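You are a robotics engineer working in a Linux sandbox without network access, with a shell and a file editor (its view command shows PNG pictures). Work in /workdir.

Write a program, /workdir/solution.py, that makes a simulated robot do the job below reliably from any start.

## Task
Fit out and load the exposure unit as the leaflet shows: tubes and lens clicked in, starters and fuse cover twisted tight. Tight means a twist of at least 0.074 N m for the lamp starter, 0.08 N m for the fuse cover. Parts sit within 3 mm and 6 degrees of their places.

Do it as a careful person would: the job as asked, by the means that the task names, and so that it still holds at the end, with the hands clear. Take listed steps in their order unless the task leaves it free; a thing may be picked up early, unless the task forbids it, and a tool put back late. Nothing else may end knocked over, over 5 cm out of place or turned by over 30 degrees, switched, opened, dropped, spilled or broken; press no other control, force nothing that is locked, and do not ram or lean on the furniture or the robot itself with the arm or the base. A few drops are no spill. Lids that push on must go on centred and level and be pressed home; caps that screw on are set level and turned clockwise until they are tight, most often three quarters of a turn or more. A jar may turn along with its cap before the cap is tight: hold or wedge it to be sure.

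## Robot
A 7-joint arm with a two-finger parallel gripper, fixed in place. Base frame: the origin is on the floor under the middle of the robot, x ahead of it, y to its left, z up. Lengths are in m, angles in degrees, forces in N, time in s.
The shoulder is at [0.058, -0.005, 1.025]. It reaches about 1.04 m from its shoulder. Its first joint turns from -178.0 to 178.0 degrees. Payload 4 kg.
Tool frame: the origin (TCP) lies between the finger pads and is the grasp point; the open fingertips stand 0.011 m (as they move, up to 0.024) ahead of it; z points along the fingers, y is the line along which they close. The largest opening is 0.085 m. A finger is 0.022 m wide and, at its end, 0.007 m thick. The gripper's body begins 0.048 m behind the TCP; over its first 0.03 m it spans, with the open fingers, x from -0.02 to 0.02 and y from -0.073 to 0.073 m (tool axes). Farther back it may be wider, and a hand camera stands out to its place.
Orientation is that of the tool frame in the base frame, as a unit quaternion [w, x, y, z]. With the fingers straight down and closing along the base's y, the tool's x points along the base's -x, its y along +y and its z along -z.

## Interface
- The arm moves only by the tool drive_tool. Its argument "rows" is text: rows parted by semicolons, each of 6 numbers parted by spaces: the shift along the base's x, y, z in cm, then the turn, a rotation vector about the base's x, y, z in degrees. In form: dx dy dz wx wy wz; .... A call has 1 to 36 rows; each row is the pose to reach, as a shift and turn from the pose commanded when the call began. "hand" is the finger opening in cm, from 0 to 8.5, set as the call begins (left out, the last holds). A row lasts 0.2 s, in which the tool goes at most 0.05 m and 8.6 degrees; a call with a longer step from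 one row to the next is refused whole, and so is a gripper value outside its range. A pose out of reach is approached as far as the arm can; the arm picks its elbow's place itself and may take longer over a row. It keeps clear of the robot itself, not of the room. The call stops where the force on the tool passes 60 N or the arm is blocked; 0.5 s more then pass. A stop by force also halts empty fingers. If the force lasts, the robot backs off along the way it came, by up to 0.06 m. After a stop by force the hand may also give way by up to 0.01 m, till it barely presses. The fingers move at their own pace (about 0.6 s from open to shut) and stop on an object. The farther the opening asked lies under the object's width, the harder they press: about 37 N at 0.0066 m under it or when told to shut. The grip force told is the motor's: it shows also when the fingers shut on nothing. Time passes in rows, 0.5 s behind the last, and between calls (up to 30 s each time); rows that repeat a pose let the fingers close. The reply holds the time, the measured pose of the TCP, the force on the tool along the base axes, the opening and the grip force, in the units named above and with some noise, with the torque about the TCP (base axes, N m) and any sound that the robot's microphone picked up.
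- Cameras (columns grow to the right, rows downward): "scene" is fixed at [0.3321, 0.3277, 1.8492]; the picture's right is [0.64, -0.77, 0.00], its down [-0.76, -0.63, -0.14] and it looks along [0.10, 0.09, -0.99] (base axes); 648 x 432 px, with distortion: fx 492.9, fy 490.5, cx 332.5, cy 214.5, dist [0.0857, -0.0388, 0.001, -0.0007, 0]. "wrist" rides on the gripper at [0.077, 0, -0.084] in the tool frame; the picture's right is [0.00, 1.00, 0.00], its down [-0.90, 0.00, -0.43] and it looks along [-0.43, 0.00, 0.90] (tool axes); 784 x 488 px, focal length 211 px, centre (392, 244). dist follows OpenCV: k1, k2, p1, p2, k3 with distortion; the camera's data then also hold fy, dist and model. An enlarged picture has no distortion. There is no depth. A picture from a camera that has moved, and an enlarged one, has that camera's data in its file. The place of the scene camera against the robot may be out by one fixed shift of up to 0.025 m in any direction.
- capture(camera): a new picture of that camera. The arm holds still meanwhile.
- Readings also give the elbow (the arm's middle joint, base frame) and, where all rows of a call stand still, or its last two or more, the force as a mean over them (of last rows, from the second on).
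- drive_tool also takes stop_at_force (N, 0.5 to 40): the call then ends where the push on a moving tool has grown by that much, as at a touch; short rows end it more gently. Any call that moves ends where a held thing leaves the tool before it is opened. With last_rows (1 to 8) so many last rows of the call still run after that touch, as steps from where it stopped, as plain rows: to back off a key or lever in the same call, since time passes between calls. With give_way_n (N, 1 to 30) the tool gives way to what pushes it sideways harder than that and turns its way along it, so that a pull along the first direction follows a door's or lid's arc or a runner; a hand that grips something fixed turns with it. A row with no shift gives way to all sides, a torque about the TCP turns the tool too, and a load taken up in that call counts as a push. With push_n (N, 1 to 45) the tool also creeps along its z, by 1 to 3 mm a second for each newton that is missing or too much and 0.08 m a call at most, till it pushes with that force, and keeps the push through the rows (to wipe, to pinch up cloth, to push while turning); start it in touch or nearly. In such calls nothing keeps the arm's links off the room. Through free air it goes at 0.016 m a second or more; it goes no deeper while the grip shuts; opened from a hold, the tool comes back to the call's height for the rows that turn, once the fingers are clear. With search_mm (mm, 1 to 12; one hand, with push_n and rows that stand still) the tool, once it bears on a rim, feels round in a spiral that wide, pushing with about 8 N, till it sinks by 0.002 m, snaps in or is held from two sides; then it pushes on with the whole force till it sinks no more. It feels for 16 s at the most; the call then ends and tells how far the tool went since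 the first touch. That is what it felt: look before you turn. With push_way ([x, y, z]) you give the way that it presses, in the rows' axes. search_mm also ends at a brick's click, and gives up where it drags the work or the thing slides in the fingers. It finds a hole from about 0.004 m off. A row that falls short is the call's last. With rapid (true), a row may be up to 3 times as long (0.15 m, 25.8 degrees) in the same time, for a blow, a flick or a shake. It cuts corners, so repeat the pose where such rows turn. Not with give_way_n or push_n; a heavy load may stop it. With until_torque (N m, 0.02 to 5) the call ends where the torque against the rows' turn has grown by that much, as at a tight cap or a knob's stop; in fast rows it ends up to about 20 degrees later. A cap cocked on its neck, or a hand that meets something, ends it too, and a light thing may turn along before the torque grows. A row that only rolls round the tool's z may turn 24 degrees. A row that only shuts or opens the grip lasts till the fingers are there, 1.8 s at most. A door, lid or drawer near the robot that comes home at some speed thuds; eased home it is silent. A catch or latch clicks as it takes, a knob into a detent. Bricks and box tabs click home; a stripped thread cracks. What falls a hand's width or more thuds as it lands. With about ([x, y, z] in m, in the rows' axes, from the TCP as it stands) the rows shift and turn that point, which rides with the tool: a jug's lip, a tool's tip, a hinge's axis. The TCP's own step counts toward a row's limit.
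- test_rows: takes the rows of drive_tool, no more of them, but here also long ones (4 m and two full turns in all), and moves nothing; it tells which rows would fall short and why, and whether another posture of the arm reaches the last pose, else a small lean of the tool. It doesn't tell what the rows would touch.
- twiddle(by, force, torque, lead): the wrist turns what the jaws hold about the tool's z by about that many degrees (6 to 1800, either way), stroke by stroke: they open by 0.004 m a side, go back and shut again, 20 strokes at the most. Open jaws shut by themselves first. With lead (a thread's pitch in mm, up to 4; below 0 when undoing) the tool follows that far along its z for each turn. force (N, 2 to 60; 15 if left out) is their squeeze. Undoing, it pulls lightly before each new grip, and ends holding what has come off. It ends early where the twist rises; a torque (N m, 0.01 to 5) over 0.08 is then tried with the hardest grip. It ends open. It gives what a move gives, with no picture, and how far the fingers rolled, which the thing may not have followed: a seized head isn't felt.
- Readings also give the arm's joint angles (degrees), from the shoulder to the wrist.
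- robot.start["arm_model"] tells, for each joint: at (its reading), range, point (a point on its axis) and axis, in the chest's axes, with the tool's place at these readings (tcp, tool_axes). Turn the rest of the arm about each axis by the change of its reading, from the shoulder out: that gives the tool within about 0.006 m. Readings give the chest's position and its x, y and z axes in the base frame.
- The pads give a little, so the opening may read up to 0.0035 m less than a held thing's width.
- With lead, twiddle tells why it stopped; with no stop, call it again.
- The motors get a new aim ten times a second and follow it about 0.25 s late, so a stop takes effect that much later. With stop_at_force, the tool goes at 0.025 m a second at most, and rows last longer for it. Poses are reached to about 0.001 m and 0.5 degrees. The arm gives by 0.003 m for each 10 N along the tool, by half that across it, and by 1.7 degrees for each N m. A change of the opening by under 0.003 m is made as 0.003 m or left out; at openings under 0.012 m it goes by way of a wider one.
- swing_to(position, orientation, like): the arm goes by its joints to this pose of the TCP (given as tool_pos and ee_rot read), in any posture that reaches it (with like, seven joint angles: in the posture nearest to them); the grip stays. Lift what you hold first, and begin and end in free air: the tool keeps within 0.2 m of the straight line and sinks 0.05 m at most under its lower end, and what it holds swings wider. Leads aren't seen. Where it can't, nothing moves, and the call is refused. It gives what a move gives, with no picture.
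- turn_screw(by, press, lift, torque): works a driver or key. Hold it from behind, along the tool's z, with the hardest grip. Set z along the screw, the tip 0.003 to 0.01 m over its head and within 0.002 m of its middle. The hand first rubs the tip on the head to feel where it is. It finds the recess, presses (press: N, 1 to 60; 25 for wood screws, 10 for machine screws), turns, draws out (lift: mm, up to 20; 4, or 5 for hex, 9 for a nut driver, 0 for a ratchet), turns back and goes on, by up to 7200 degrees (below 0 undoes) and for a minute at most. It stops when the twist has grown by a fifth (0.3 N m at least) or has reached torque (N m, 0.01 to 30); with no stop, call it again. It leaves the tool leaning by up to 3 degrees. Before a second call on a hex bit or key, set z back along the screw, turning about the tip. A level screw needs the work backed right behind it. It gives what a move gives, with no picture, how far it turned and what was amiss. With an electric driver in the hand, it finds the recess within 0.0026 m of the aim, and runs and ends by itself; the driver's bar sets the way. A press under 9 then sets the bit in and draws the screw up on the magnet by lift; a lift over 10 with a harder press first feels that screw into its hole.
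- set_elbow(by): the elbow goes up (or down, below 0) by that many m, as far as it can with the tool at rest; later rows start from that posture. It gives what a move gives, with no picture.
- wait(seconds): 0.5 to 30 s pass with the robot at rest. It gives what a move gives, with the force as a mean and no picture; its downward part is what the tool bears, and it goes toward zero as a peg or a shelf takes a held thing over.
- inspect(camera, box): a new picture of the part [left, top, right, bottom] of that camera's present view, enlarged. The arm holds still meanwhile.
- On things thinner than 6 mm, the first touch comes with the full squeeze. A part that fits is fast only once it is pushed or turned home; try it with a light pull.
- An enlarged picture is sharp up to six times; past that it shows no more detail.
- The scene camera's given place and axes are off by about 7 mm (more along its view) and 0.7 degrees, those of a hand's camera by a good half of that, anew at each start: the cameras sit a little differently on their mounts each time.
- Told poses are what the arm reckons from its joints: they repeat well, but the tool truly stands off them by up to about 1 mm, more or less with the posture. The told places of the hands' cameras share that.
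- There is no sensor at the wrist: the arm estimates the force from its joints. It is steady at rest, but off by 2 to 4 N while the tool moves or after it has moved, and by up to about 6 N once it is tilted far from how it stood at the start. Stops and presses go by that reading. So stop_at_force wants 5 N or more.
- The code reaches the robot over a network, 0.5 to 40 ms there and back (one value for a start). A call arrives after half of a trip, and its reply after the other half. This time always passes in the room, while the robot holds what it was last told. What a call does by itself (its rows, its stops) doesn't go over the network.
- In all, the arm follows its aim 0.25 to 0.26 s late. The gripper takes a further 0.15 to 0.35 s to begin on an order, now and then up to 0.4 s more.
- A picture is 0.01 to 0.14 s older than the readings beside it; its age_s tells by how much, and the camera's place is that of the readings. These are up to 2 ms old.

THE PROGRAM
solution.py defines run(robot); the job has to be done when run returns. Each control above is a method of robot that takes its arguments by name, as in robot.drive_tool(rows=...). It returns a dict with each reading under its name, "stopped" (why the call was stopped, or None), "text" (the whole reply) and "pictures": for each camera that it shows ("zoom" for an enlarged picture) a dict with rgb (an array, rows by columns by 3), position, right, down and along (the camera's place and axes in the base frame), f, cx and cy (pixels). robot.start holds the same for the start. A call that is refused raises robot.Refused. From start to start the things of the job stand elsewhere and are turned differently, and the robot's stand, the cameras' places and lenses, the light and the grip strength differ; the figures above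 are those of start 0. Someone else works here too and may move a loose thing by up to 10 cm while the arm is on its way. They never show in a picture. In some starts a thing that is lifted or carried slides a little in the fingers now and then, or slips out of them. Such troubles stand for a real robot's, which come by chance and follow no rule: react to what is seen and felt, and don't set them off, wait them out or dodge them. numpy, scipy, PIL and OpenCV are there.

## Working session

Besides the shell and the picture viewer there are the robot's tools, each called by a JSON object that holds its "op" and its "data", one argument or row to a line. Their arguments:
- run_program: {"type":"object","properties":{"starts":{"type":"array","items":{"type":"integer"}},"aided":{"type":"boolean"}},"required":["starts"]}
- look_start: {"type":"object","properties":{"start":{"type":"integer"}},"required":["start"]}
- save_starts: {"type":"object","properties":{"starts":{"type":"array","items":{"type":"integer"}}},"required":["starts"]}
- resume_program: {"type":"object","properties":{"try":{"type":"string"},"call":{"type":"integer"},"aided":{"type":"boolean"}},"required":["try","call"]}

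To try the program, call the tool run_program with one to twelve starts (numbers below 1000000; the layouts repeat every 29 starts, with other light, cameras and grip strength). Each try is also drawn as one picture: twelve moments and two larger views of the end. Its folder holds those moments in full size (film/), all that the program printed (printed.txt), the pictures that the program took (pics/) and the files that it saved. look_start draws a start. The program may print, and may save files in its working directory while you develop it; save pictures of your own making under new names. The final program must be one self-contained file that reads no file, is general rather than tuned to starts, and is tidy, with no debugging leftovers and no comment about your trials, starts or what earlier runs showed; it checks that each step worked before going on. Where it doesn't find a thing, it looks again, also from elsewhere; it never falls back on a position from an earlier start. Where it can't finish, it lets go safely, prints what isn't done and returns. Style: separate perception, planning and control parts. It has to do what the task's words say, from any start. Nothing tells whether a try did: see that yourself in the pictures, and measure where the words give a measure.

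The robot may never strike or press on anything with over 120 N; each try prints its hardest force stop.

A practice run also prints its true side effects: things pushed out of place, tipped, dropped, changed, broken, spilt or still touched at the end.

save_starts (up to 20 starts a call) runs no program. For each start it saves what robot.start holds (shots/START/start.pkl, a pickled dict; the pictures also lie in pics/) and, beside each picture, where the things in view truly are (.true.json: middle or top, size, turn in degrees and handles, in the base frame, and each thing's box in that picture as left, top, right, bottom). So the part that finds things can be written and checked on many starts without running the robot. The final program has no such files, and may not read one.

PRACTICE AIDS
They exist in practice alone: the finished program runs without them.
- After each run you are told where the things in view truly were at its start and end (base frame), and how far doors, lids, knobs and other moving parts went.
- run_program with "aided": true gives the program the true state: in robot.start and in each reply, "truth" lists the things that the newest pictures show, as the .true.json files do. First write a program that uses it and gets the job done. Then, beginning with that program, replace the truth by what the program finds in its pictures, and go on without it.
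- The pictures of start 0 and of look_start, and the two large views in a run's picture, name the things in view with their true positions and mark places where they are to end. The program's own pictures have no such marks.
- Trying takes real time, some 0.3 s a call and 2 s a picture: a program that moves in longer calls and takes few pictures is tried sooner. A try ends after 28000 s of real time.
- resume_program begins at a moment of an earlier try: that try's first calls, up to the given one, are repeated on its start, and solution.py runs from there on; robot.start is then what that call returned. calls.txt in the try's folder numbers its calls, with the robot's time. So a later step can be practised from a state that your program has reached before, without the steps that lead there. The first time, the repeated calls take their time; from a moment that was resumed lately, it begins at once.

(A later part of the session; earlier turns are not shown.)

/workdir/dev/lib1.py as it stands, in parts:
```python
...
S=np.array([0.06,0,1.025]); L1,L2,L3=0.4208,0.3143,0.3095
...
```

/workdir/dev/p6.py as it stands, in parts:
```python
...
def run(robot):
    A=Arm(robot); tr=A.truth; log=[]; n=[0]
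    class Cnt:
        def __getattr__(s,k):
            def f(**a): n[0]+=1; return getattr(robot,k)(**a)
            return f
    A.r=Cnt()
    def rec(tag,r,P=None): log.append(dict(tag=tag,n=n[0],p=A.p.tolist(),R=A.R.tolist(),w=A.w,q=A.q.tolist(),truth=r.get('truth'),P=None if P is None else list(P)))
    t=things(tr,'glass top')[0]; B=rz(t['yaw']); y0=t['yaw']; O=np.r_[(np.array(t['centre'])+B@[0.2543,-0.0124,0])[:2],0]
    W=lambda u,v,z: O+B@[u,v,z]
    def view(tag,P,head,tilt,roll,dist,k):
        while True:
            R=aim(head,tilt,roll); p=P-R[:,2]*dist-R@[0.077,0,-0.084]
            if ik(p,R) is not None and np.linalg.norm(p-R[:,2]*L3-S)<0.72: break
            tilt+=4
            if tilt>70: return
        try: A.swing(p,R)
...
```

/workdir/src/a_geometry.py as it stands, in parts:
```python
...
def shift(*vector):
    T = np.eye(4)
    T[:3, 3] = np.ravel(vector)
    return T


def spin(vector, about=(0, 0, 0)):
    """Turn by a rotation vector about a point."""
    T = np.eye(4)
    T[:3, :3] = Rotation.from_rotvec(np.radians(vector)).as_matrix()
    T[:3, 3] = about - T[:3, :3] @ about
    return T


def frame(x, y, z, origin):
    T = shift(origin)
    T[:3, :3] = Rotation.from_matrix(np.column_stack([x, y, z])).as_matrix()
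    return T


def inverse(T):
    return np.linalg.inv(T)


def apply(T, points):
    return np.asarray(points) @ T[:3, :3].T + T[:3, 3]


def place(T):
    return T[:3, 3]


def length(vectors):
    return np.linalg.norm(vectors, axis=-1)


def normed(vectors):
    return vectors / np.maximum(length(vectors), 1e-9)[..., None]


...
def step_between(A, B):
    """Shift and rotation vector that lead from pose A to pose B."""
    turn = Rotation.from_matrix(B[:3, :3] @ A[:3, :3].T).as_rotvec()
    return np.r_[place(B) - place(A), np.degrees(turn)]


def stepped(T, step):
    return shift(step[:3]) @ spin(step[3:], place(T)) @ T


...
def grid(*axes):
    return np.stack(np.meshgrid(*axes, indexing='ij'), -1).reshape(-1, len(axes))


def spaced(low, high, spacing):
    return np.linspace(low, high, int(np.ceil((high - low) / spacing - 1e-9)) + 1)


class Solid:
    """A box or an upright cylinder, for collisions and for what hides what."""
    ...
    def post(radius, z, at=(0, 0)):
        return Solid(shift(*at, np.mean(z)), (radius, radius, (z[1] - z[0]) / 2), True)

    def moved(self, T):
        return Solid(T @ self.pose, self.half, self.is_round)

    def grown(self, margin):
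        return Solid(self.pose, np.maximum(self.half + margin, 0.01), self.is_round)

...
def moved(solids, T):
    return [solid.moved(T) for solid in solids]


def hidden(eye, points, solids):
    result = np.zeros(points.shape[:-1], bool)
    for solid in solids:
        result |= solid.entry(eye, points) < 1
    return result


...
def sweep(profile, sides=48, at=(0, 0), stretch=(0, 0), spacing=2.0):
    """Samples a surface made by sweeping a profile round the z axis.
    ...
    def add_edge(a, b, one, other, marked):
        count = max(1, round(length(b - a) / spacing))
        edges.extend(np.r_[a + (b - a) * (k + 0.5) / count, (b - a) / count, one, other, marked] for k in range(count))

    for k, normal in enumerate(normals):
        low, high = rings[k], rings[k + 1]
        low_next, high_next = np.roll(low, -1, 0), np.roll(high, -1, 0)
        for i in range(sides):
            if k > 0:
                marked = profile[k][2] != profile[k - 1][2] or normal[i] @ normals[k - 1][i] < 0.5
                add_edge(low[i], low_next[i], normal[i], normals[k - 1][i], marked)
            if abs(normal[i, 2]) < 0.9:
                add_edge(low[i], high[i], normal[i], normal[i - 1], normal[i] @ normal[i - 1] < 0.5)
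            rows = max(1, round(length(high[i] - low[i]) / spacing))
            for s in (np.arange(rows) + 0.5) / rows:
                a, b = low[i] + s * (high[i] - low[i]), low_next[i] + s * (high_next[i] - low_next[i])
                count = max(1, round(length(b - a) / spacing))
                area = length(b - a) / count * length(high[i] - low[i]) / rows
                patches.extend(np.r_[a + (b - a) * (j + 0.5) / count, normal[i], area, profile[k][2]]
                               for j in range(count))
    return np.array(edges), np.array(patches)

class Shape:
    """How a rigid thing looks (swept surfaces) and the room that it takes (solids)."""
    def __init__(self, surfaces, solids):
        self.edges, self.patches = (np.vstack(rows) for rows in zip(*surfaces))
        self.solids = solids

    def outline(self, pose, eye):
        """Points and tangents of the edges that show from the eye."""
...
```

View /workdir/tmp/m.png

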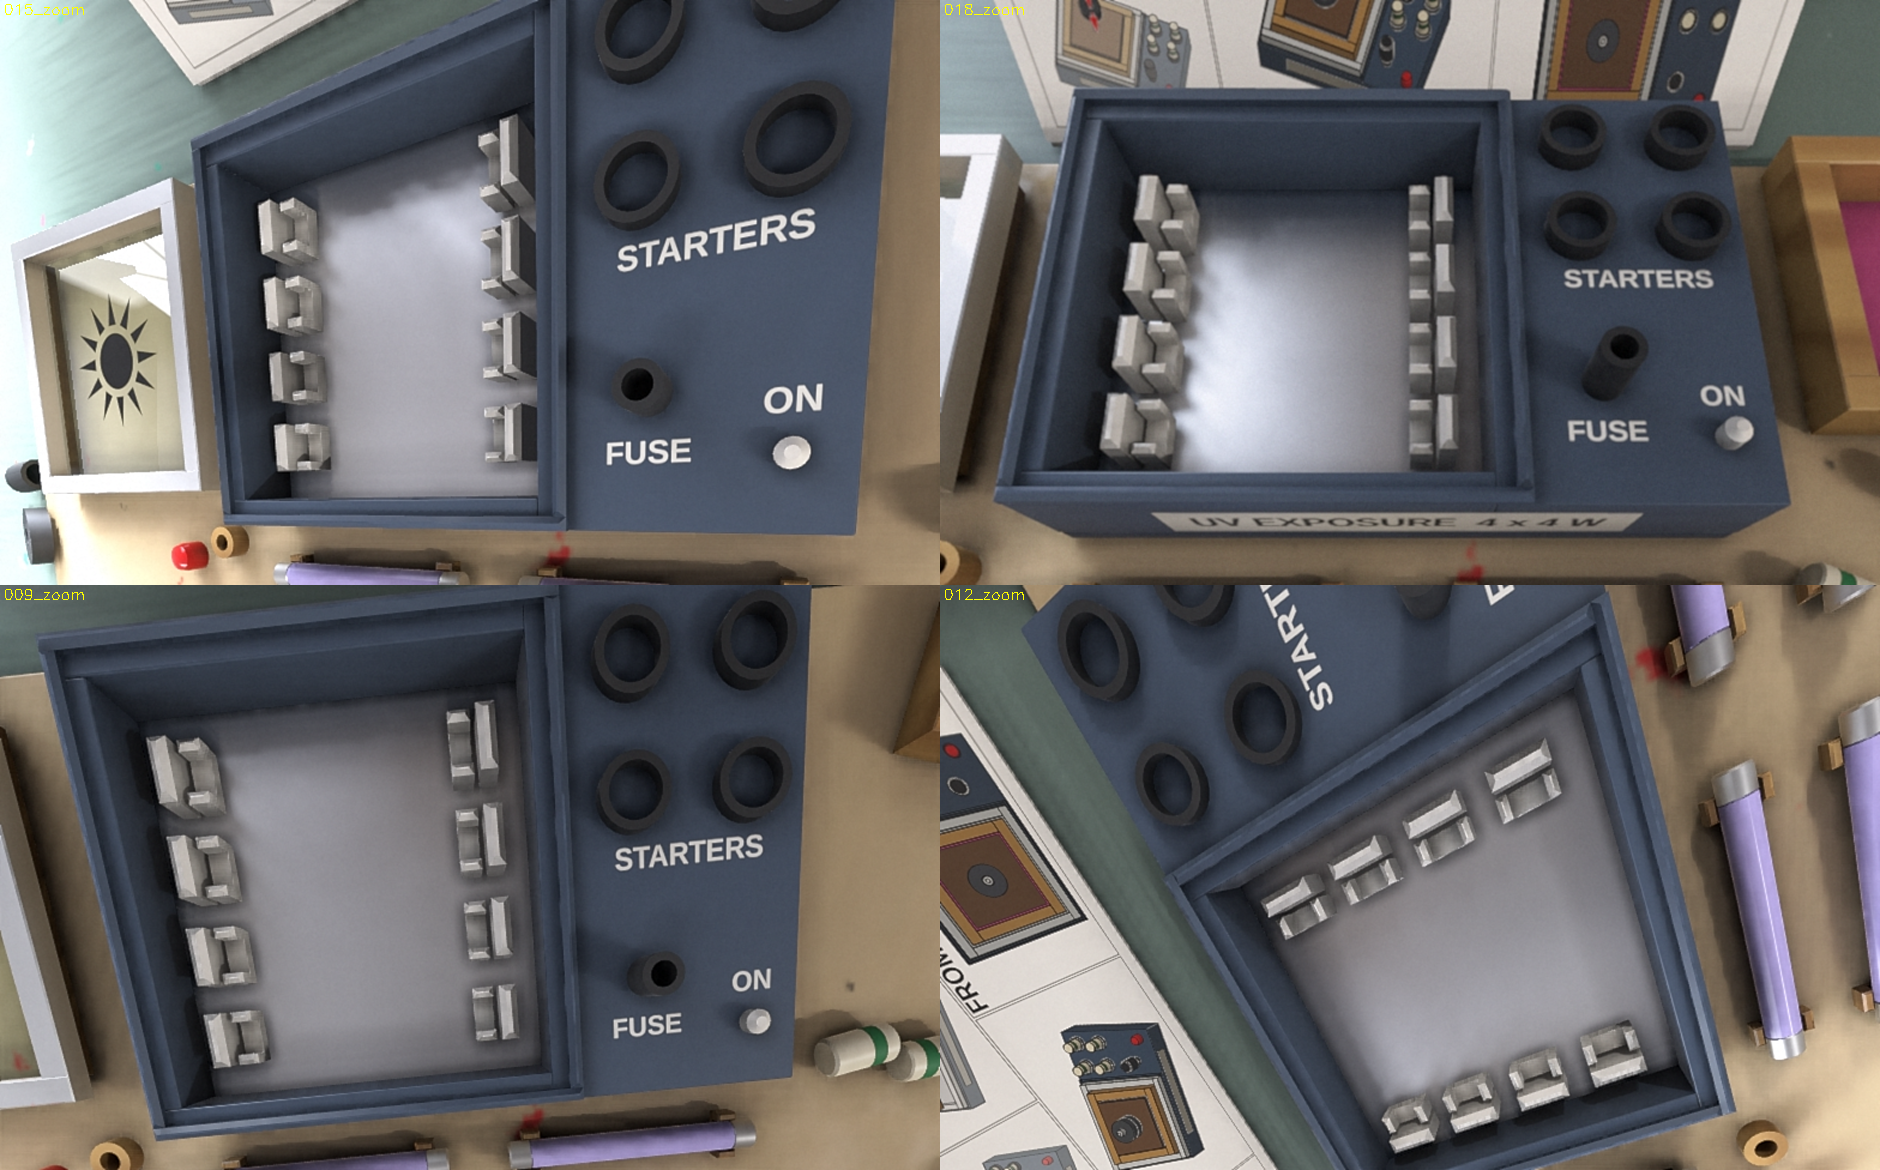

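```bash
cd /workdir && cat > src/b_models.py <<'E'
# =====================================================================================
# Models. The bench frame has its origin in the middle of the lamp well, level with the board's top;
# x runs toward the control panel and y toward the leaflet.
# =====================================================================================

ANY, CREAM, GREEN, VIOLET, RED, PINK, BROWN, WOOD, DARK, METAL, WHITE, BLUE = range(12)

SOCKETS = [(181, 75), (131, 75), (181, 25), (131, 25)]
POST, STUB, HOLDER = (136, -50), (185, -75), (-152, -125)
CLIP_ROWS = [60, 20, -20, -60]
TABLE, WELL, PANEL = -12, 8, 48


def square_frame(outer, inner, z):
    return [Solid.box(*sides, z) for s in (-1, 1)
            for sides in [((-outer, outer), (s * inner, s * outer)), ((s * inner, s * outer), (-outer, outer))]]


def unit_shape():
    surfaces = [sweep([(100, 0, BLUE), (104, 0, BLUE), (104, PANEL, BLUE), (100, PANEL, BLUE)], 4, (51, 0), (51, 0), 4),
                sweep([(97.9, PANEL, BLUE), (90, PANEL, BLUE), (90, WELL, METAL), (0, WELL, METAL)], 4, spacing=4),
                sweep([(9, PANEL, DARK), (9, 72, DARK), (5.3, 72, DARK), (5.3, 60, DARK)], 32, POST),
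                sweep([(5.5, PANEL, WHITE), (5.5, 55, WHITE), (4, 58, WHITE), (0, 58, WHITE)], 24, STUB)]
    surfaces += [sweep([(15, PANEL, DARK), (15, 56, DARK), (11.2, 56, DARK), (11.2, PANEL, DARK)], 32, at)
                 for at in SOCKETS]
    solids = square_frame(104, 90, (0, PANEL)) + square_frame(104, 98, (PANEL - 4, 54))
    solids += [Solid.box((100, 206), (-104, 104), (0, PANEL)), Solid.box((-95, 95), (-95, 95), (0, WELL)),
               Solid.post(9, (40, 72), POST), Solid.post(5.5, (40, 58), STUB)]
    solids += [Solid.post(15, (40, 56), at) for at in SOCKETS]
    solids += [Solid.box((side * 56, side * 77), (-73, 73), (0, 28)) for side in (-1, 1)]
    solids += [Solid.box((side * 69, side * 77), (-73, 73), (0, 36)) for side in (-1, 1)]
    return Shape(surfaces, solids)


def finger_lead(opening):
    """How much farther the finger tips stand out than when the hand is wide open."""
    return np.sqrt(57.5 ** 2 - (37 - (85 - opening) / 2) ** 2) - 44


def link(a, b, half_width, half_thickness):
    """A bar in the hand's y-z plane from a to b."""
    a, b = np.r_[0, a], np.r_[0, b]
    along = normed(b - a)
    return Solid(frame(X, np.cross(along, X), along, (a + b) / 2), (half_width, half_thickness, length(b - a) / 2))


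def finger_solids(opening):
    half, lead, solids = opening / 2, finger_lead(opening), []
    for s in (-1, 1):
        solids += [Solid.box((-11, 11), (s * half, s * (half + 7)), (lead - 26.5, lead + 11)),
                   link((s * (half + 8), lead - 8), (s * (half + 12), lead - 28), 11, 4),
                   link((s * (half + 10), lead - 31), (s * (half + 31), lead - 38), 13.5, 8),
                   link((s * (half + 7), lead - 40), (s * 13, -78), 19.5, 6),
                   link((s * (half + 26), lead - 38), (s * (61 - (85 - opening) * 0.1), -87 + (85 - opening) * 0.26), 13.5, 6)]
    return solids


HAND_BODY = [Solid.box((-37.5, 37.5), (-43, 43), (-150, -65)), Solid.box((-14, 14), (-68, 68), (-96, -66)),
             Solid.box((-62, -35), (-30, 30), (-145, -98)), Solid.box((35, 80), (-46, 46), (-170, -135)),
             Solid.box((62, 102), (-23, 23), (-135, -76)), Solid.post(47, (-350, -150))]


E
cat > src/c_perception.py <<'E'
# =====================================================================================
# Perception
# =====================================================================================

class View:
    """One picture and the camera that took it."""

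    def __init__(self, picture, mount=np.eye(4), tool=None, opening=85):
        self.rgb = np.asarray(picture['rgb'], np.float32)
        self.f, self.centre = picture['f'], np.array([picture['cx'], picture['cy']])
        self.told = frame(picture['right'], picture['down'], picture['along'], np.array(picture['position']) * 1000)
        self.camera, self.tool, self.opening = self.told @ mount, tool, opening
        self.fingers = [] if tool is None else [
            solid.grown(1) for solid in moved(finger_solids(opening) + HAND_BODY[:2], tool)]
        smooth = cv2.GaussianBlur(self.rgb, (0, 0), 0.8)
        level = cv2.GaussianBlur(self.rgb, (0, 0), 3) + 20
        self.slopes = [cv2.Sobel(smooth, -1, dx, 1 - dx, scale=1 / 8) / level for dx in (1, 0)]
        self.grain = max(float(np.median(length(self.slopes[0][::4, ::4]))), 0.004)

    @property
    def eye(self):
        return place(self.camera)

    def project(self, points):
        p = (points - self.eye) @ self.camera[:3, :3]
        return p[..., :2] * (self.f / np.maximum(p[..., 2:], 1)) + self.centre

    def scale(self, points):
        """Pixels per mm at the points."""
        return self.f / np.maximum((points - self.eye) @ self.camera[:3, 2], 1)

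    def shows(self, points, blockers=(), border=3):
        """Which of the points (one row each) are in the picture and not covered."""
        pixels = self.project(points)
        seen = ((pixels > border) & (pixels < np.array(self.rgb.shape[1::-1]) - 1 - border)).all(-1)
        seen[seen] = ~hidden(self.eye, points[seen], self.fingers + list(blockers))
        return seen


def sample(image, pixels):
    """Image values at a two-dimensional array of pixel positions."""
    return cv2.remap(image, pixels.astype(np.float32), None, cv2.INTER_LINEAR, borderMode=cv2.BORDER_CONSTANT)


class Probe:
    """The picture's edges found across a shape's outline, within a reach."""

    def __init__(self, view, shape, pose, reach, blockers=()):
        points, tangents = shape.outline(pose, view.eye)
        seen = view.shows(points, blockers)
        self.view, self.points = view, points[seen]
        self.count = len(self.points)
        if not self.count:
            return
        pixels = view.project(self.points)
        along = view.project(self.points + tangents[seen]) - pixels
        self.weight, along = np.minimum(length(along) / 8, 1), normed(along)
        across = along[:, ::-1] * [-1, 1]
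        scale = view.scale(self.points)
        self.reach = np.clip(reach * np.median(scale), 2.5, 60)
        offsets = np.arange(-np.ceil(self.reach) - 2, np.ceil(self.reach) + 2.5)
        strip = pixels[:, None] + across[:, None] * offsets[:, None]
        gx, gy = (sum(sample(slope, strip + along[:, None] * k) for k in (-2, 0, 2)) / 3 for slope in view.slopes)
        strength = length(gx * across[:, None, :1] + gy * across[:, None, 1:])
        sideways = length(gx * along[:, None, :1] + gy * along[:, None, 1:])[:, 1:-1]
        before, here, after = strength[:, :-2], strength[:, 1:-1], strength[:, 2:]
        is_peak = (here >= before) & (here > after) & (here > 2.5 * view.grain) & (here > 1.8 * sideways)
        self.offsets = offsets[1:-1] + is_peak * 0.5 * (before - after) / np.minimum(before - 2 * here + after, -1e-6)
        self.peaks = is_peak * here / (here + 8 * view.grain)
        depthward = -((pixels - view.centre) * across).sum(1) / view.f
        self.slope = np.column_stack([across, depthward]) @ view.camera[:3, :3].T * scale[:, None]

    def motion(self, about):
        """Pixels across the outline per mm and degree that the shape moves."""
        return np.hstack([self.slope, np.radians(np.cross(self.points - about, self.slope))])

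    def match(self, expected, width):
        """The best edge near each expected offset, and the trust that it deserves."""
        miss = (self.offsets - expected[:, None]) / width
        best = (self.peaks * np.exp(-0.5 * miss ** 2)).argmax(1)
        rows = np.arange(self.count)
        return self.offsets[rows, best], self.peaks[rows, best] / (1 + 2 * miss[rows, best] ** 2) ** 2


def solve(probes, jacobians, stiffness, pull):
    """The parameter step that best lays the outlines on edges; the prior is stiffness @ step = pull."""
    step = np.zeros(stiffness.shape[1])
    for share in np.geomspace(1, 0.25, 10):
        A, b = stiffness.T @ stiffness, stiffness.T @ pull
        for probe, J in zip(probes, jacobians):
            offsets, trust = probe.match(J @ step, max(probe.reach * share, 1))
            weighted = J.T * (trust * probe.weight)
            A, b = A + weighted @ J, b + weighted @ offsets
        step = np.linalg.solve(A, b)
    return step


def refine(shape, pose, views, spread, reach, blockers=(), axes=np.eye(4)):
    """Fits a shape's pose to the edges in the views. spread: how far off it may be along and about the axes."""
    stiffness = np.kron(np.eye(2), axes[:3, :3].T) / np.array(spread)[:, None]
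    start = pose
    for each in (reach, reach / 2, min(reach / 4, 0.8)):
        probes = [p for p in (Probe(view, shape, pose, each, blockers) for view in views) if p.count]
        pose = stepped(pose, solve(probes, [p.motion(place(pose)) for p in probes], stiffness,
                                   stiffness @ step_between(pose, start)))
    return pose


def support(shape, pose, views, blockers=()):
    """The share of a shape's outline that lies on edges, and how many pixels of outline are seen."""
    found = total = 0
    for view in views:
        probe = Probe(view, shape, pose, 0.5, blockers)
        if probe.count:
            found += (probe.weight * np.minimum(2 * probe.match(np.zeros(probe.count), probe.reach)[1], 1)).sum()
            total += probe.weight.sum()
    return found / max(total, 1e-6), total * 8


def calibrate(bench, views, mount, pads=()):
    """Fits the bench's pose and the wrist camera's mount together. Returns both."""
    spread = np.r_[20, 20, 20, 0.01, 0.01, 5, 6, 6, 6, 1, 1, 1, np.tile([0.25] * 3 + [0.03] * 3, len(views))]
    for reach in (6, 3, 1.2, 0.6):
        probes, jacobians = [], []
        for k, view in enumerate(views):
            view.camera = view.told @ mount
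            probe = Probe(view, UNIT, bench, reach)
            if probe.count:
                J = np.zeros((probe.count, len(spread)))
                J[:, :6] = probe.motion(place(bench))
                J[:, 6:12] = J[:, 12 + 6 * k:18 + 6 * k] = -probe.motion(view.eye) @ np.kron(np.eye(2), view.camera[:3, :3])
                probes.append(probe), jacobians.append(J)
        pull = np.zeros(len(spread))
        pull[6:12] = step_between(mount, np.eye(4))
        step = solve(probes, jacobians, np.diag(1 / spread), pull / spread)
        bench, mount = stepped(bench, step[:6]), stepped(mount, step[6:12])
    for view in views:
        view.camera = view.told @ mount
    return bench, mount


UNIT = unit_shape()
E
cat > dev/ds.py <<'E'
"""offline dataset access"""
import json,glob,os,sys,time,pickle
import numpy as np, cv2
_src=''.join(open(f).read() for f in sorted(glob.glob('/workdir/src/*.py')))
open('/tmp/sol_%d.py'%os.getuid(),'w').write(_src)
exec(compile(_src,'/tmp/sol_%d.py'%os.getuid(),'exec'))
np.set_printoptions(precision=2,suppress=True,linewidth=170)
RUNS={int(d.split('start')[1]):d for d in sorted(glob.glob('/workdir/runs/01[012]_start*'))}
def pic(f):
    j=json.load(open(f[:-4]+'.json')); j['rgb']=cv2.imread(f)[...,::-1]; return j
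def truth_bench(tr):
    t=[t for t in tr if t['name']=='glass top'][0]; T=shift(np.array(t['centre'])*1000)@spin(Z*t['yaw'])@shift(254.3,-12.4,0); T[2,3]=752; return T
def load(s,mount=np.eye(4),tags=None):
    d=RUNS[s]; L=json.load(open(d+'/log.json')); fs=[f for f in sorted(glob.glob(d+'/pics/*.png')) if '/000_' not in f]; out=[]
    for e,f in zip(L['log'],fs):
        if tags and e['tag'] not in tags: continue
        T=shift(np.array(e['p'])*1000); T[:3,:3]=e['R']; v=View(pic(f),mount,T,e['w']*1000); v.tag=e['tag']; v.truth=e['truth']; v.P=e['P'] and np.array(e['P'])*1000; v.name=f.split('runs/')[1]; out.append(v)
    return L['start'],out
def draw(view,items,k=1.0,gamma=0.7,crop=None,blockers=(),label=''):
    im=(255*(view.rgb/255.)**gamma).astype(np.uint8)[...,::-1]; o=np.zeros(2)
    if crop is not None:
        P,r=crop; c=view.project(P); h=float(r*view.scale(P)); k=k/(2*h); o=c-h; n=int(round(2*h*k))
        im=cv2.warpAffine(im,np.array([[k,0,-o[0]*k],[0,k,-o[1]*k]]),(n,n),flags=cv2.INTER_CUBIC)
    else: im=cv2.warpAffine(im,np.array([[k,0,0],[0,k,0.]]),(int(im.shape[1]*k),int(im.shape[0]*k)),flags=cv2.INTER_CUBIC)
    for n,(shape,pose) in enumerate(items):
        P,_=shape.outline(pose,view.eye); P=P[view.shows(P,blockers)]
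        for q in (view.project(P)-o)*k: cv2.circle(im,(int(q[0]*16),int(q[1]*16)),10,[(0,255,255),(255,0,255),(255,255,0),(0,128,255)][n%4],-1,cv2.LINE_AA,4)
    cv2.putText(im,label,(3,14),0,0.5,(0,0,255),1,cv2.LINE_AA)
    return im
def sheet(ims,cols,out='/workdir/tmp/m.png'):
    h=max(i.shape[0] for i in ims); w=max(i.shape[1] for i in ims); S=np.zeros((h*-(-len(ims)//cols),w*cols,3),np.uint8)
    for n,i in enumerate(ims): S[n//cols*h:n//cols*h+i.shape[0],n%cols*w:n%cols*w+i.shape[1]]=i
    cv2.imwrite(out,S)
def cal(s): return pickle.load(open('/workdir/tmp/cal.pkl','rb'))[s]
def fitdims(make,dims,cases,spread=(3,3,3,3,3,3),reaches=(2,1,0.5,0.5),prior=3.):
    """cases: [pose,views,blockers]; fits shared dims and each pose"""
    keys=list(dims); x=np.array([dims[k] for k in keys],float); x0=x.copy(); n=len(keys)
    class Fixed(Shape):
        def __init__(s,sh): s.__dict__=dict(sh.__dict__)
    for reach in reaches:
        sh=make(**dict(zip(keys,x))); D=[]
        for k in range(n):
            for h in (1e-3,-1e-3):
                e=make(**dict(zip(keys,x+np.eye(n)[k]*h))).edges
                if e.shape==sh.edges.shape: D.append((e[:,:3]-sh.edges[:,:3])/h); break
            else: raise Exception(keys[k])
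        from scipy.spatial import cKDTree
        tree=cKDTree(sh.edges[:,:3]); probes=[];Js=[]
        for c,case in enumerate(cases):
            pose,views,bl=case
            for v in views:
                p=Probe(v,sh,pose,reach,bl)
                if not p.count: continue
                idx=tree.query(apply(inverse(pose),p.points))[1]; J=np.zeros((p.count,n+6*len(cases)))
                for k in range(n): J[:,k]=((D[k][idx]@pose[:3,:3].T)*p.slope).sum(1)
                J[:,n+6*c:n+6*c+6]=p.motion(place(pose)); probes.append(p); Js.append(J)
        sp=np.r_[np.full(n,prior),np.tile(spread,len(cases))]; st=solve(probes,Js,np.diag(1/sp),np.r_[x0-x,np.zeros(6*len(cases))]/sp); x=x+st[:n]
        for c,case in enumerate(cases): case[0]=stepped(case[0],st[n+6*c:n+6*c+6])
    r={k:round(float(a),2) for k,a in zip(keys,x)}; sh=make(**r); print(r,'support',np.array([support(sh,c[0],c[1],c[2])[0] for c in cases]))
    return sh
E
cat > dev/t1.py <<'E'
from ds import *
C={}
for s in sorted(RUNS):
    tr,vs=load(s,tags=['unit']); B0=truth_bench(tr); t=time.process_time()
    B,M=calibrate(B0@shift(3,-3,2),vs,np.eye(4)); C[s]=(B,M)
    print(s,len(vs),step_between(B0,B)[[0,1,2,5]],step_between(np.eye(4),M),np.array([support(UNIT,B,[v])[0] for v in vs]),'grain %.3f'%vs[0].grain,round(time.process_time()-t,2))
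pickle.dump(C,open('/workdir/tmp/cal.pkl','wb'))
sheet([draw(v,[(UNIT,B)],1.2) for v in vs[:4]],2)
E
cd dev && time python t1.py
```

```text
0 6 [-0.62 -4.87  6.    0.87] [-7.8  -3.43 -8.43 -1.31  2.16 -0.09] [0.22 0.25 0.38 0.29 0.26 0.26] grain 0.013 0.58
1 6 [-1.36 -0.27 -1.12  0.6 ] [-2.02 -1.03  6.37 -0.08  0.07 -0.13] [0.77 0.82 0.71 0.8  0.75 0.76] grain 0.014 0.57
2 5 [-2.54 -5.35  4.85  2.27] [ 1.56 -7.68 -7.56 -2.14  0.51 -2.  ] [0.31 0.18 0.29 0.23 0.33] grain 0.015 0.48
3 6 [ 1.66 -3.22  1.36 -0.17] [ 2.86 -0.92  2.81  0.54 -0.58 -0.  ] [0.23 0.4  0.39 0.34 0.41 0.48] grain 0.014 0.55
4 6 [-2.83 -4.23  5.63 -0.3 ] [-0.58  4.3  -2.86  0.05  0.34  0.27] [0.53 0.23 0.3  0.39 0.32 0.32] grain 0.013 0.55
5 6 [-0.07 -3.17  0.72  0.06] [-0.63 -2.1   0.4  -0.38 -0.13 -0.41] [0.37 0.38 0.31 0.33 0.24 0.28] grain 0.012 0.55
6 6 [-0.96 -5.46  5.12  2.67] [-1.04  0.69 -6.5  -0.36  1.46 -2.06] [0.31 0.26 0.29 0.39 0.41 0.24] grain 0.014 0.56
7 5 [-0.41 -0.83 -0.4  -0.07] [ 0.11 -3.    1.07  0.25 -0.   -0.15] [0.78 0.8  0.68 0.85 0.81] grain 0.014 0.46
8 5 [-2.94 -4.38  5.61  0.13] [-4.27  0.78 -6.63 -0.7   0.82  0.2 ] [0.58 0.21 0.31 0.38 0.26] grain 0.013 0.46
11 6 [-0.57 -0.92 -0.48  0.12] [ 1.23 -1.69 -0.97  0.07 -0.47 -0.44] [0.77 0.75 0.64 0.84 0.64 0.77] grain 0.013 0.52
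14 5 [ 0.22 -3.52  5.51 -0.49] [-1.67 -5.83 -0.98 -0.62  0.24  0.33] [0.33 0.25 0.37 0.36 0.31] grain 0.014 0.4
17 6 [-6.16 -0.89  4.08  1.46] [-2.05  2.85 -0.33  0.33  1.2  -1.44] [0.46 0.27 0.26 0.43 0.27 0.25] grain 0.014 0.49
19 6 [-1.33 -5.69 -1.36  0.29] [ 1.43  3.33 -4.32  0.19  0.18 -0.56] [0.25 0.77 0.17 0.66 0.6  0.58] grain 0.015 0.56
21 6 [-3.46 -3.48 -0.53  0.52] [ 1.65  2.47 -5.07 -0.24 -0.09 -1.09] [0.17 0.74 0.32 0.64 0.64 0.49] grain 0.015 0.55
real	0m6.912s
user	0m10.824s
sys	0m0.225s
```

View /workdir/tmp/m.png

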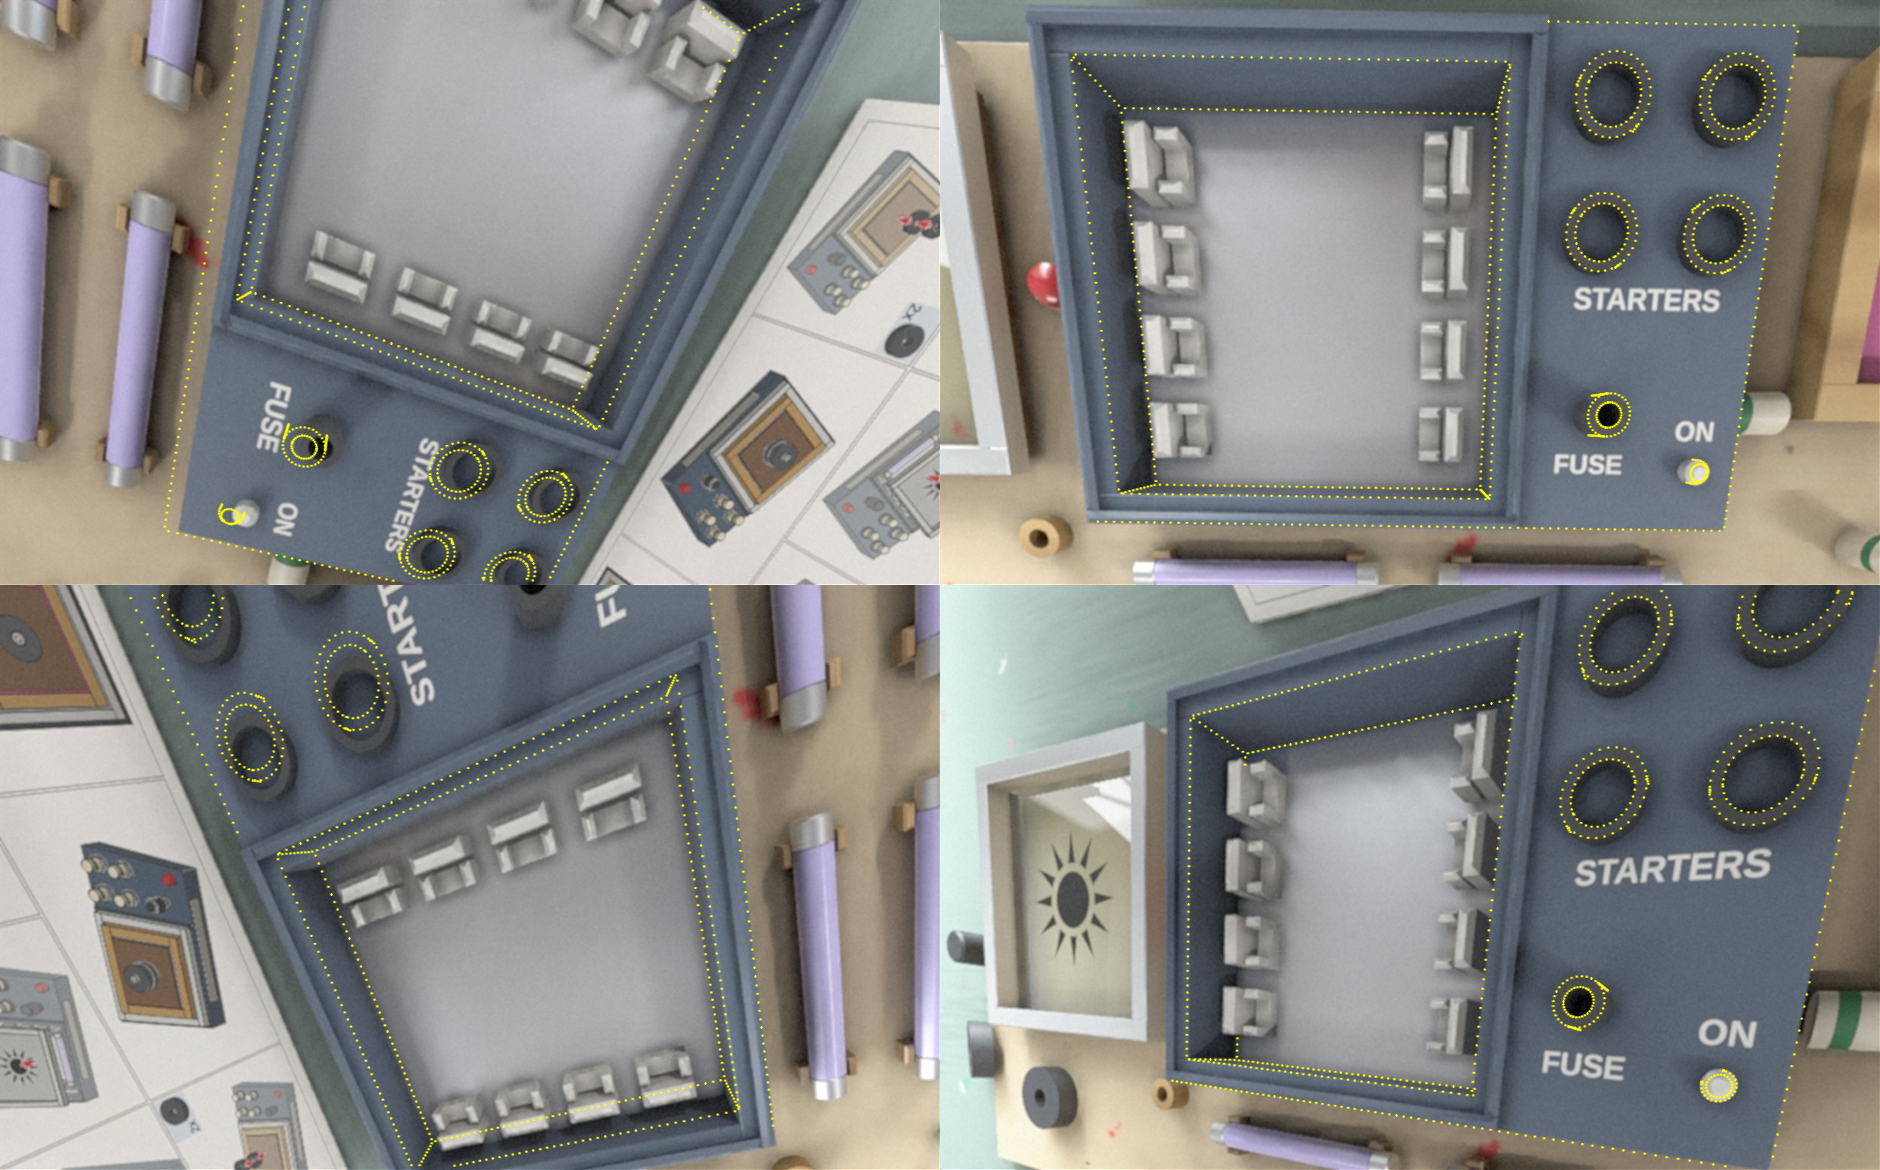

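```bash
cd /workdir && python - <<'E'
import re
p='src/c_perception.py'; s=open(p).read()
s=s.replace('''def solve(probes, jacobians, stiffness, pull):
    """The parameter step that best lays the outlines on edges; the prior is stiffness @ step = pull."""
    step = np.zeros(stiffness.shape[1])
    for share in np.geomspace(1, 0.25, 10):
''','''    def tally(self, expected, width):
        """For each row of expected offsets, how much of the outline lies near an edge."""
        columns = self.peaks.shape[1]
        nearby = cv2.dilate(self.peaks.astype(np.float32), np.ones((1, 2 * int(width) + 1)))
        nearby = cv2.GaussianBlur(nearby, (0, 1), max(width / 2, 0.5)) * self.weight[:, None].astype(np.float32)
        index = np.clip(np.rint(expected + (columns - 1) / 2), 0, columns - 1).astype(np.int32)
        return nearby.ravel()[index + np.arange(self.count, dtype=np.int32) * columns].sum(1)


def search(shape, pose, views, steps, grain, blockers=()):
    """The pose, out of small steps from the given one, whose outline best lies on edges. grain: their spacing."""
    reach = length(steps[:, :3]).max() + np.radians(length(steps[:, 3:]).max()) * shape.radius + grain
    score = np.zeros(len(steps))
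    for view in views:
        probe = Probe(view, shape, pose, reach, blockers)
        if probe.count:
            expected = steps.astype(np.float32) @ probe.motion(place(pose)).T.astype(np.float32)
            score += probe.tally(expected, 0.5 * grain * np.median(view.scale(probe.points)))
    return stepped(pose, steps[score.argmax()])


def solve(probes, jacobians, stiffness, pull):
    """The parameter step that best lays the outlines on edges; the prior is stiffness @ step = pull."""
    step = np.zeros(stiffness.shape[1])
    for share in np.geomspace(1, 0.25, 10):
''').replace('''** 2) ** 2


    def tally''','''** 2) ** 2

    def tally''').replace("2.5, 60)","2.5, 90)")
i=s.index('def calibrate'); j=s.index('UNIT = unit_shape()')
s=s[:i]+'''def locate_unit(bench, view, reach, blockers=()):
    """The bench's pose as one view has it, up to a reach from the given one."""
    for span, grain in ((reach, max(reach / 6, 1)), (2, 0.7)):
        across = spaced(-span, span, grain)
        steps = grid(across, across, across[::2], [0], [0], across[::2] / 4)
        bench = search(UNIT, bench, [view], steps, grain, blockers)
    return refine(UNIT, bench, [view], (3, 3, 3, 0.7, 0.7, 1), 1.5, blockers)


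def calibrate(bench, views, sightings):
    """Fits the bench's pose and the wrist camera's mount to each view's own sighting. Returns both."""
    spread = np.r_[20, 20, 20, 0.01, 0.01, 5, 4, 4, 4, 1, 1, 1, np.tile([0.25] * 3 + [0.03] * 3, len(views))]
    probes = [Probe(view, UNIT, seen, 0.5) for view, seen in zip(views, sightings)]
    matches = [probe.match(np.zeros(probe.count), 1.5) for probe in probes]
    mount = np.eye(4)
    for _ in range(3):
        A, b = np.diag(spread ** -2), np.zeros(len(spread))
        b[6:12] = step_between(mount, np.eye(4)) / spread[6:12] ** 2
        for k, (view, seen, probe, (offsets, trust)) in enumerate(zip(views, sightings, probes, matches)):
            J = np.zeros((probe.count, len(spread)))
            J[:, :6] = probe.motion(place(seen))
            J[:, 6:12] = J[:, 12 + 6 * k:18 + 6 * k] = -probe.motion(view.eye) @ np.kron(np.eye(2), view.camera[:3, :3])
            expected = view.camera @ inverse(view.told @ mount) @ bench
            weighted = J.T * (trust * probe.weight)
            A, b = A + weighted @ J, b + weighted @ (offsets - J[:, :6] @ step_between(seen, expected))
        step = np.linalg.solve(A, b)
        bench, mount = stepped(bench, step[:6]), stepped(mount, step[6:12])
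    return bench, mount


'''+s[j:]
open(p,'w').write(s)
p='src/a_geometry.py'; s=open(p).read()
s=s.replace("        self.solids = solids\n","        self.solids, self.radius = solids, length(self.edges[:, :3]).max()\n")
s=s.replace('''            if k > 0:
                marked = profile[k][2] != profile[k - 1][2] or normal[i] @ normals[k - 1][i] < 0.5
                add_edge(low[i], low_next[i], normal[i], normals[k - 1][i], marked)
''','''            if k > 0:
                marked = profile[k][2] != profile[k - 1][2] or normal[i] @ normals[k - 1][i] < 0.5
                add_edge(low[i], low_next[i], normal[i], normals[k - 1][i], marked)
            elif profile[0][0] > 0 and profile[0][2] != ANY:
                add_edge(low[i], low_next[i], normal[i], normal[i], True)
''')
s=s.replace("if abs(normal[i, 2]) < 0.9:","if abs(normal[i, 2]) < 0.9 and profile[k][2] != ANY:")
open(p,'w').write(s)
p='src/b_models.py'; s=open(p).read()
i=s.index('def unit_shape'); j=s.index('    solids = square_frame(104, 90')
s=s[:i]+'''def unit_shape(ro=104,h1=51.5,rc=102,h2=54,ri=97.9,ric=100,wi=90,pz=48,wz=8,ue=206,ve=104,bz=0,pr=9,pt=72,pi=5.3,sr=5.5,st=55,sr2=4,st2=58,so=15,sz=56,si=11.2,px=136,py=-50,sx=185,sy=-75):
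    body = sweep([(ve, bz, BLUE), (ve, pz, BLUE), (100, pz, BLUE)], 4, ((ue-ve)/2, 0), ((ue-ve)/2, 0), 4)
    panel = [rows[(rows[:, 0] > 108) | (rows[:, 2] < 40)] for rows in body]
    surfaces = [panel,
                sweep([(ro, pz, ANY), (ro, h1, BLUE), (rc, h2, BLUE), (ric, h2, BLUE), (ri, h1, BLUE), (ri, pz, BLUE),
                       (wi, pz, BLUE), (wi, wz, METAL), (0, wz, METAL)], 4, spacing=4),
                sweep([(pr, pz, DARK), (pr, pt, DARK), (pi, pt, DARK), (pi, 60, DARK)], 32, (px,py)),
                sweep([(sr, pz, WHITE), (sr, st, WHITE), (sr2, st2, WHITE), (0, st2, WHITE)], 24, (sx,sy))]
    surfaces += [sweep([(so, pz, DARK), (so, sz, DARK), (si, sz, DARK), (si, pz, DARK)], 32, at)
                 for at in SOCKETS]
'''+s[j:]
open(p,'w').write(s)
E
cat > dev/t1.py <<'E'
from ds import *
C={}
for s in sorted(RUNS):
    tr,vs=load(s,tags=['unit']); B0=truth_bench(tr); t=time.process_time()
    S=[locate_unit(B0@shift(3,-3,2),v,12) for v in vs]
    B,M=calibrate(B0@shift(3,-3,2),vs,S); C[s]=(B,M); s0=np.array([support(UNIT,b,[v])[0] for v,b in zip(vs,S)])
    for v in vs: v.camera=v.told@M
    print(s,len(vs),step_between(B0,B)[[0,1,2,5]],step_between(np.eye(4),M),s0,np.array([support(UNIT,B,[v])[0] for v in vs]),round(time.process_time()-t,2))
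pickle.dump(C,open('/workdir/tmp/cal.pkl','wb'))
sheet([draw(v,[(UNIT,B)],1.2) for v in vs[:4]],2)
E
cd dev && export OMP_NUM_THREADS=1 OPENBLAS_NUM_THREADS=1 && time python t1.py
```

```text
0 6 [ 0.2   0.16 -0.21 -0.01] [ 0.86  3.71  0.34 -0.25  0.15 -0.04] [0.8  0.77 0.73 0.84 0.77 0.78] [0.79 0.75 0.7  0.84 0.72 0.75] 1.13
1 6 [-0.78  0.18 -1.35  0.05] [-2.4  -0.93  6.56 -0.02 -0.09  0.39] [0.83 0.8  0.76 0.85 0.77 0.8 ] [0.75 0.79 0.72 0.79 0.75 0.78] 0.96
2 5 [-0.68  0.23 -0.54  0.19] [ 6.88 -0.54  5.69 -0.23  0.13 -0.35] [0.83 0.79 0.74 0.85 0.75] [0.68 0.76 0.71 0.83 0.76] 0.92
3 6 [-0.54 -0.88 -1.21 -0.  ] [ 4.12 -0.75 -7.98  0.52 -0.13 -0.1 ] [0.76 0.81 0.72 0.86 0.83 0.82] [0.76 0.79 0.71 0.85 0.83 0.8 ] 1.03
4 6 [-0.09 -0.04 -0.93 -0.08] [5.02 1.98 0.42 0.16 0.07 0.02] [0.84 0.85 0.74 0.86 0.81 0.81] [0.75 0.85 0.71 0.83 0.84 0.82] 1.05
5 6 [-0.1  -0.39 -1.51  0.  ] [-2.74  2.95  4.51 -0.47 -0.07 -0.26] [0.85 0.85 0.72 0.87 0.82 0.81] [0.85 0.84 0.71 0.85 0.81 0.79] 0.99
6 6 [ 0.41 -0.13 -1.34 -0.05] [ 2.01  0.85 -2.17 -0.15 -0.21 -0.1 ] [0.75 0.74 0.66 0.82 0.75 0.76] [0.74 0.74 0.65 0.82 0.74 0.74] 1.17
7 5 [-0.34 -0.82 -0.37 -0.12] [-0.25 -3.24  0.87  0.19  0.04 -0.08] [0.82 0.79 0.73 0.84 0.81] [0.76 0.78 0.73 0.83 0.78] 0.84
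8 5 [-0.05  0.06 -0.9  -0.06] [ 2.47 -0.83 -2.78 -0.43  0.23  0.26] [0.84 0.82 0.74 0.85 0.82] [0.84 0.82 0.72 0.82 0.81] 0.95
11 6 [-0.32 -0.78 -0.31 -0.14] [ 0.77 -1.37 -0.99  0.13 -0.49 -0.18] [0.81 0.77 0.69 0.83 0.75 0.73] [0.77 0.74 0.67 0.81 0.63 0.72] 1.06
14 5 [-0.46 -0.39 -0.92 -0.12] [ 3.29  1.48 -4.34 -0.47  0.31 -0.01] [0.87 0.84 0.79 0.87 0.87] [0.87 0.83 0.79 0.86 0.85] 0.94
17 6 [-1.26  0.87 -0.39  0.23] [ 3.74 -2.83 -0.17 -0.12  0.26 -0.24] [0.83 0.83 0.76 0.85 0.82 0.77] [0.8  0.8  0.73 0.85 0.74 0.77] 0.99
19 6 [ 0.13 -0.1  -0.95 -0.15] [-1.57 -1.12 -5.14  0.23  0.07 -0.13] [0.78 0.78 0.72 0.82 0.75 0.76] [0.76 0.78 0.7  0.71 0.68 0.68] 1.08
21 6 [ 0.07  0.2  -0.43 -0.06] [-3.23 -0.29 -5.15 -0.16 -0.1  -0.47] [0.73 0.74 0.68 0.8  0.71 0.71] [0.7  0.74 0.67 0.79 0.72 0.65] 0.98
real	0m16.175s
user	0m14.740s
sys	0m1.894s
```

```bash
cd /workdir/dev && export OMP_NUM_THREADS=1 OPENBLAS_NUM_THREADS=1 && cat > t2.py <<'E'
from ds import *
import inspect
cases=[]
for s in (0,3,5,8,14,17):
    B,M=cal(s); tr,vs=load(s,M,tags=['unit'])
    for v in vs: cases.append([locate_unit(B,v,2),[v],()])
d={k:p.default for k,p in inspect.signature(unit_shape).parameters.items() if k not in('pz','ve')}
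sh=fitdims(unit_shape,d,cases,spread=(1,1,1,.1,.1,.1),reaches=(1.5,1,0.7,0.5,0.5),prior=1)
ims=[]
for c in cases[1:3]+cases[15:17]:
    v=c[1][0]
    for P in ((-95,95,50),(95,-95,50),(160,-60,55)): ims.append(draw(v,[(sh,c[0])],460,0.5,(apply(c[0],P),45 if P[0]>100 else 28)))
sheet(ims,3)
ims=[]
def pads(w): 
    l=finger_lead(w); return Shape([sweep([(0,l-26.5,DARK),(3.5,l-26.5,DARK),(3.5,l+11,DARK),(0,l+11,DARK)],4,(0,k*(w/2+3.5)),(7.5,0),1) for k in(-1,1)],[])
for s in (0,3,8):
    B,M=cal(s); tr,vs=load(s,M,tags=['fingers'])
    for v in vs: v.fingers=[]; ims.append(draw(v,[(pads(v.opening),v.tool)],1.15,label=str(v.opening)))
sheet(ims,2,'/workdir/tmp/m2.png')
E
time python t2.py
```

```text
{'ro': 103.99, 'h1': 52.07, 'rc': 101.28, 'h2': 54.38, 'ri': 98.34, 'ric': 99.93, 'wi': 89.99, 'wz': 6.84, 'ue': 205.85, 'bz': 2.61, 'pr': 8.92, 'pt': 72.35, 'pi': 5.24, 'sr': 5.49, 'st': 54.65, 'sr2': 5.62, 'st2': 55.38, 'so': 14.97, 'sz': 56.31, 'si': 11.24, 'px': 135.99, 'py': -50.04, 'sx': 184.98, 'sy': -75.09} support [0.8  0.8  0.73 0.85 0.83 0.81 0.77 0.83 0.73 0.88 0.87 0.83 0.85 0.89 0.74 0.88 0.87 0.83 0.85 0.86 0.78 0.87 0.85 0.87 0.87 0.82 0.89 0.88 0.84 0.85 0.77 0.85 0.86
 0.82]
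real	0m34.622s
user	0m34.071s
sys	0m0.492s
```

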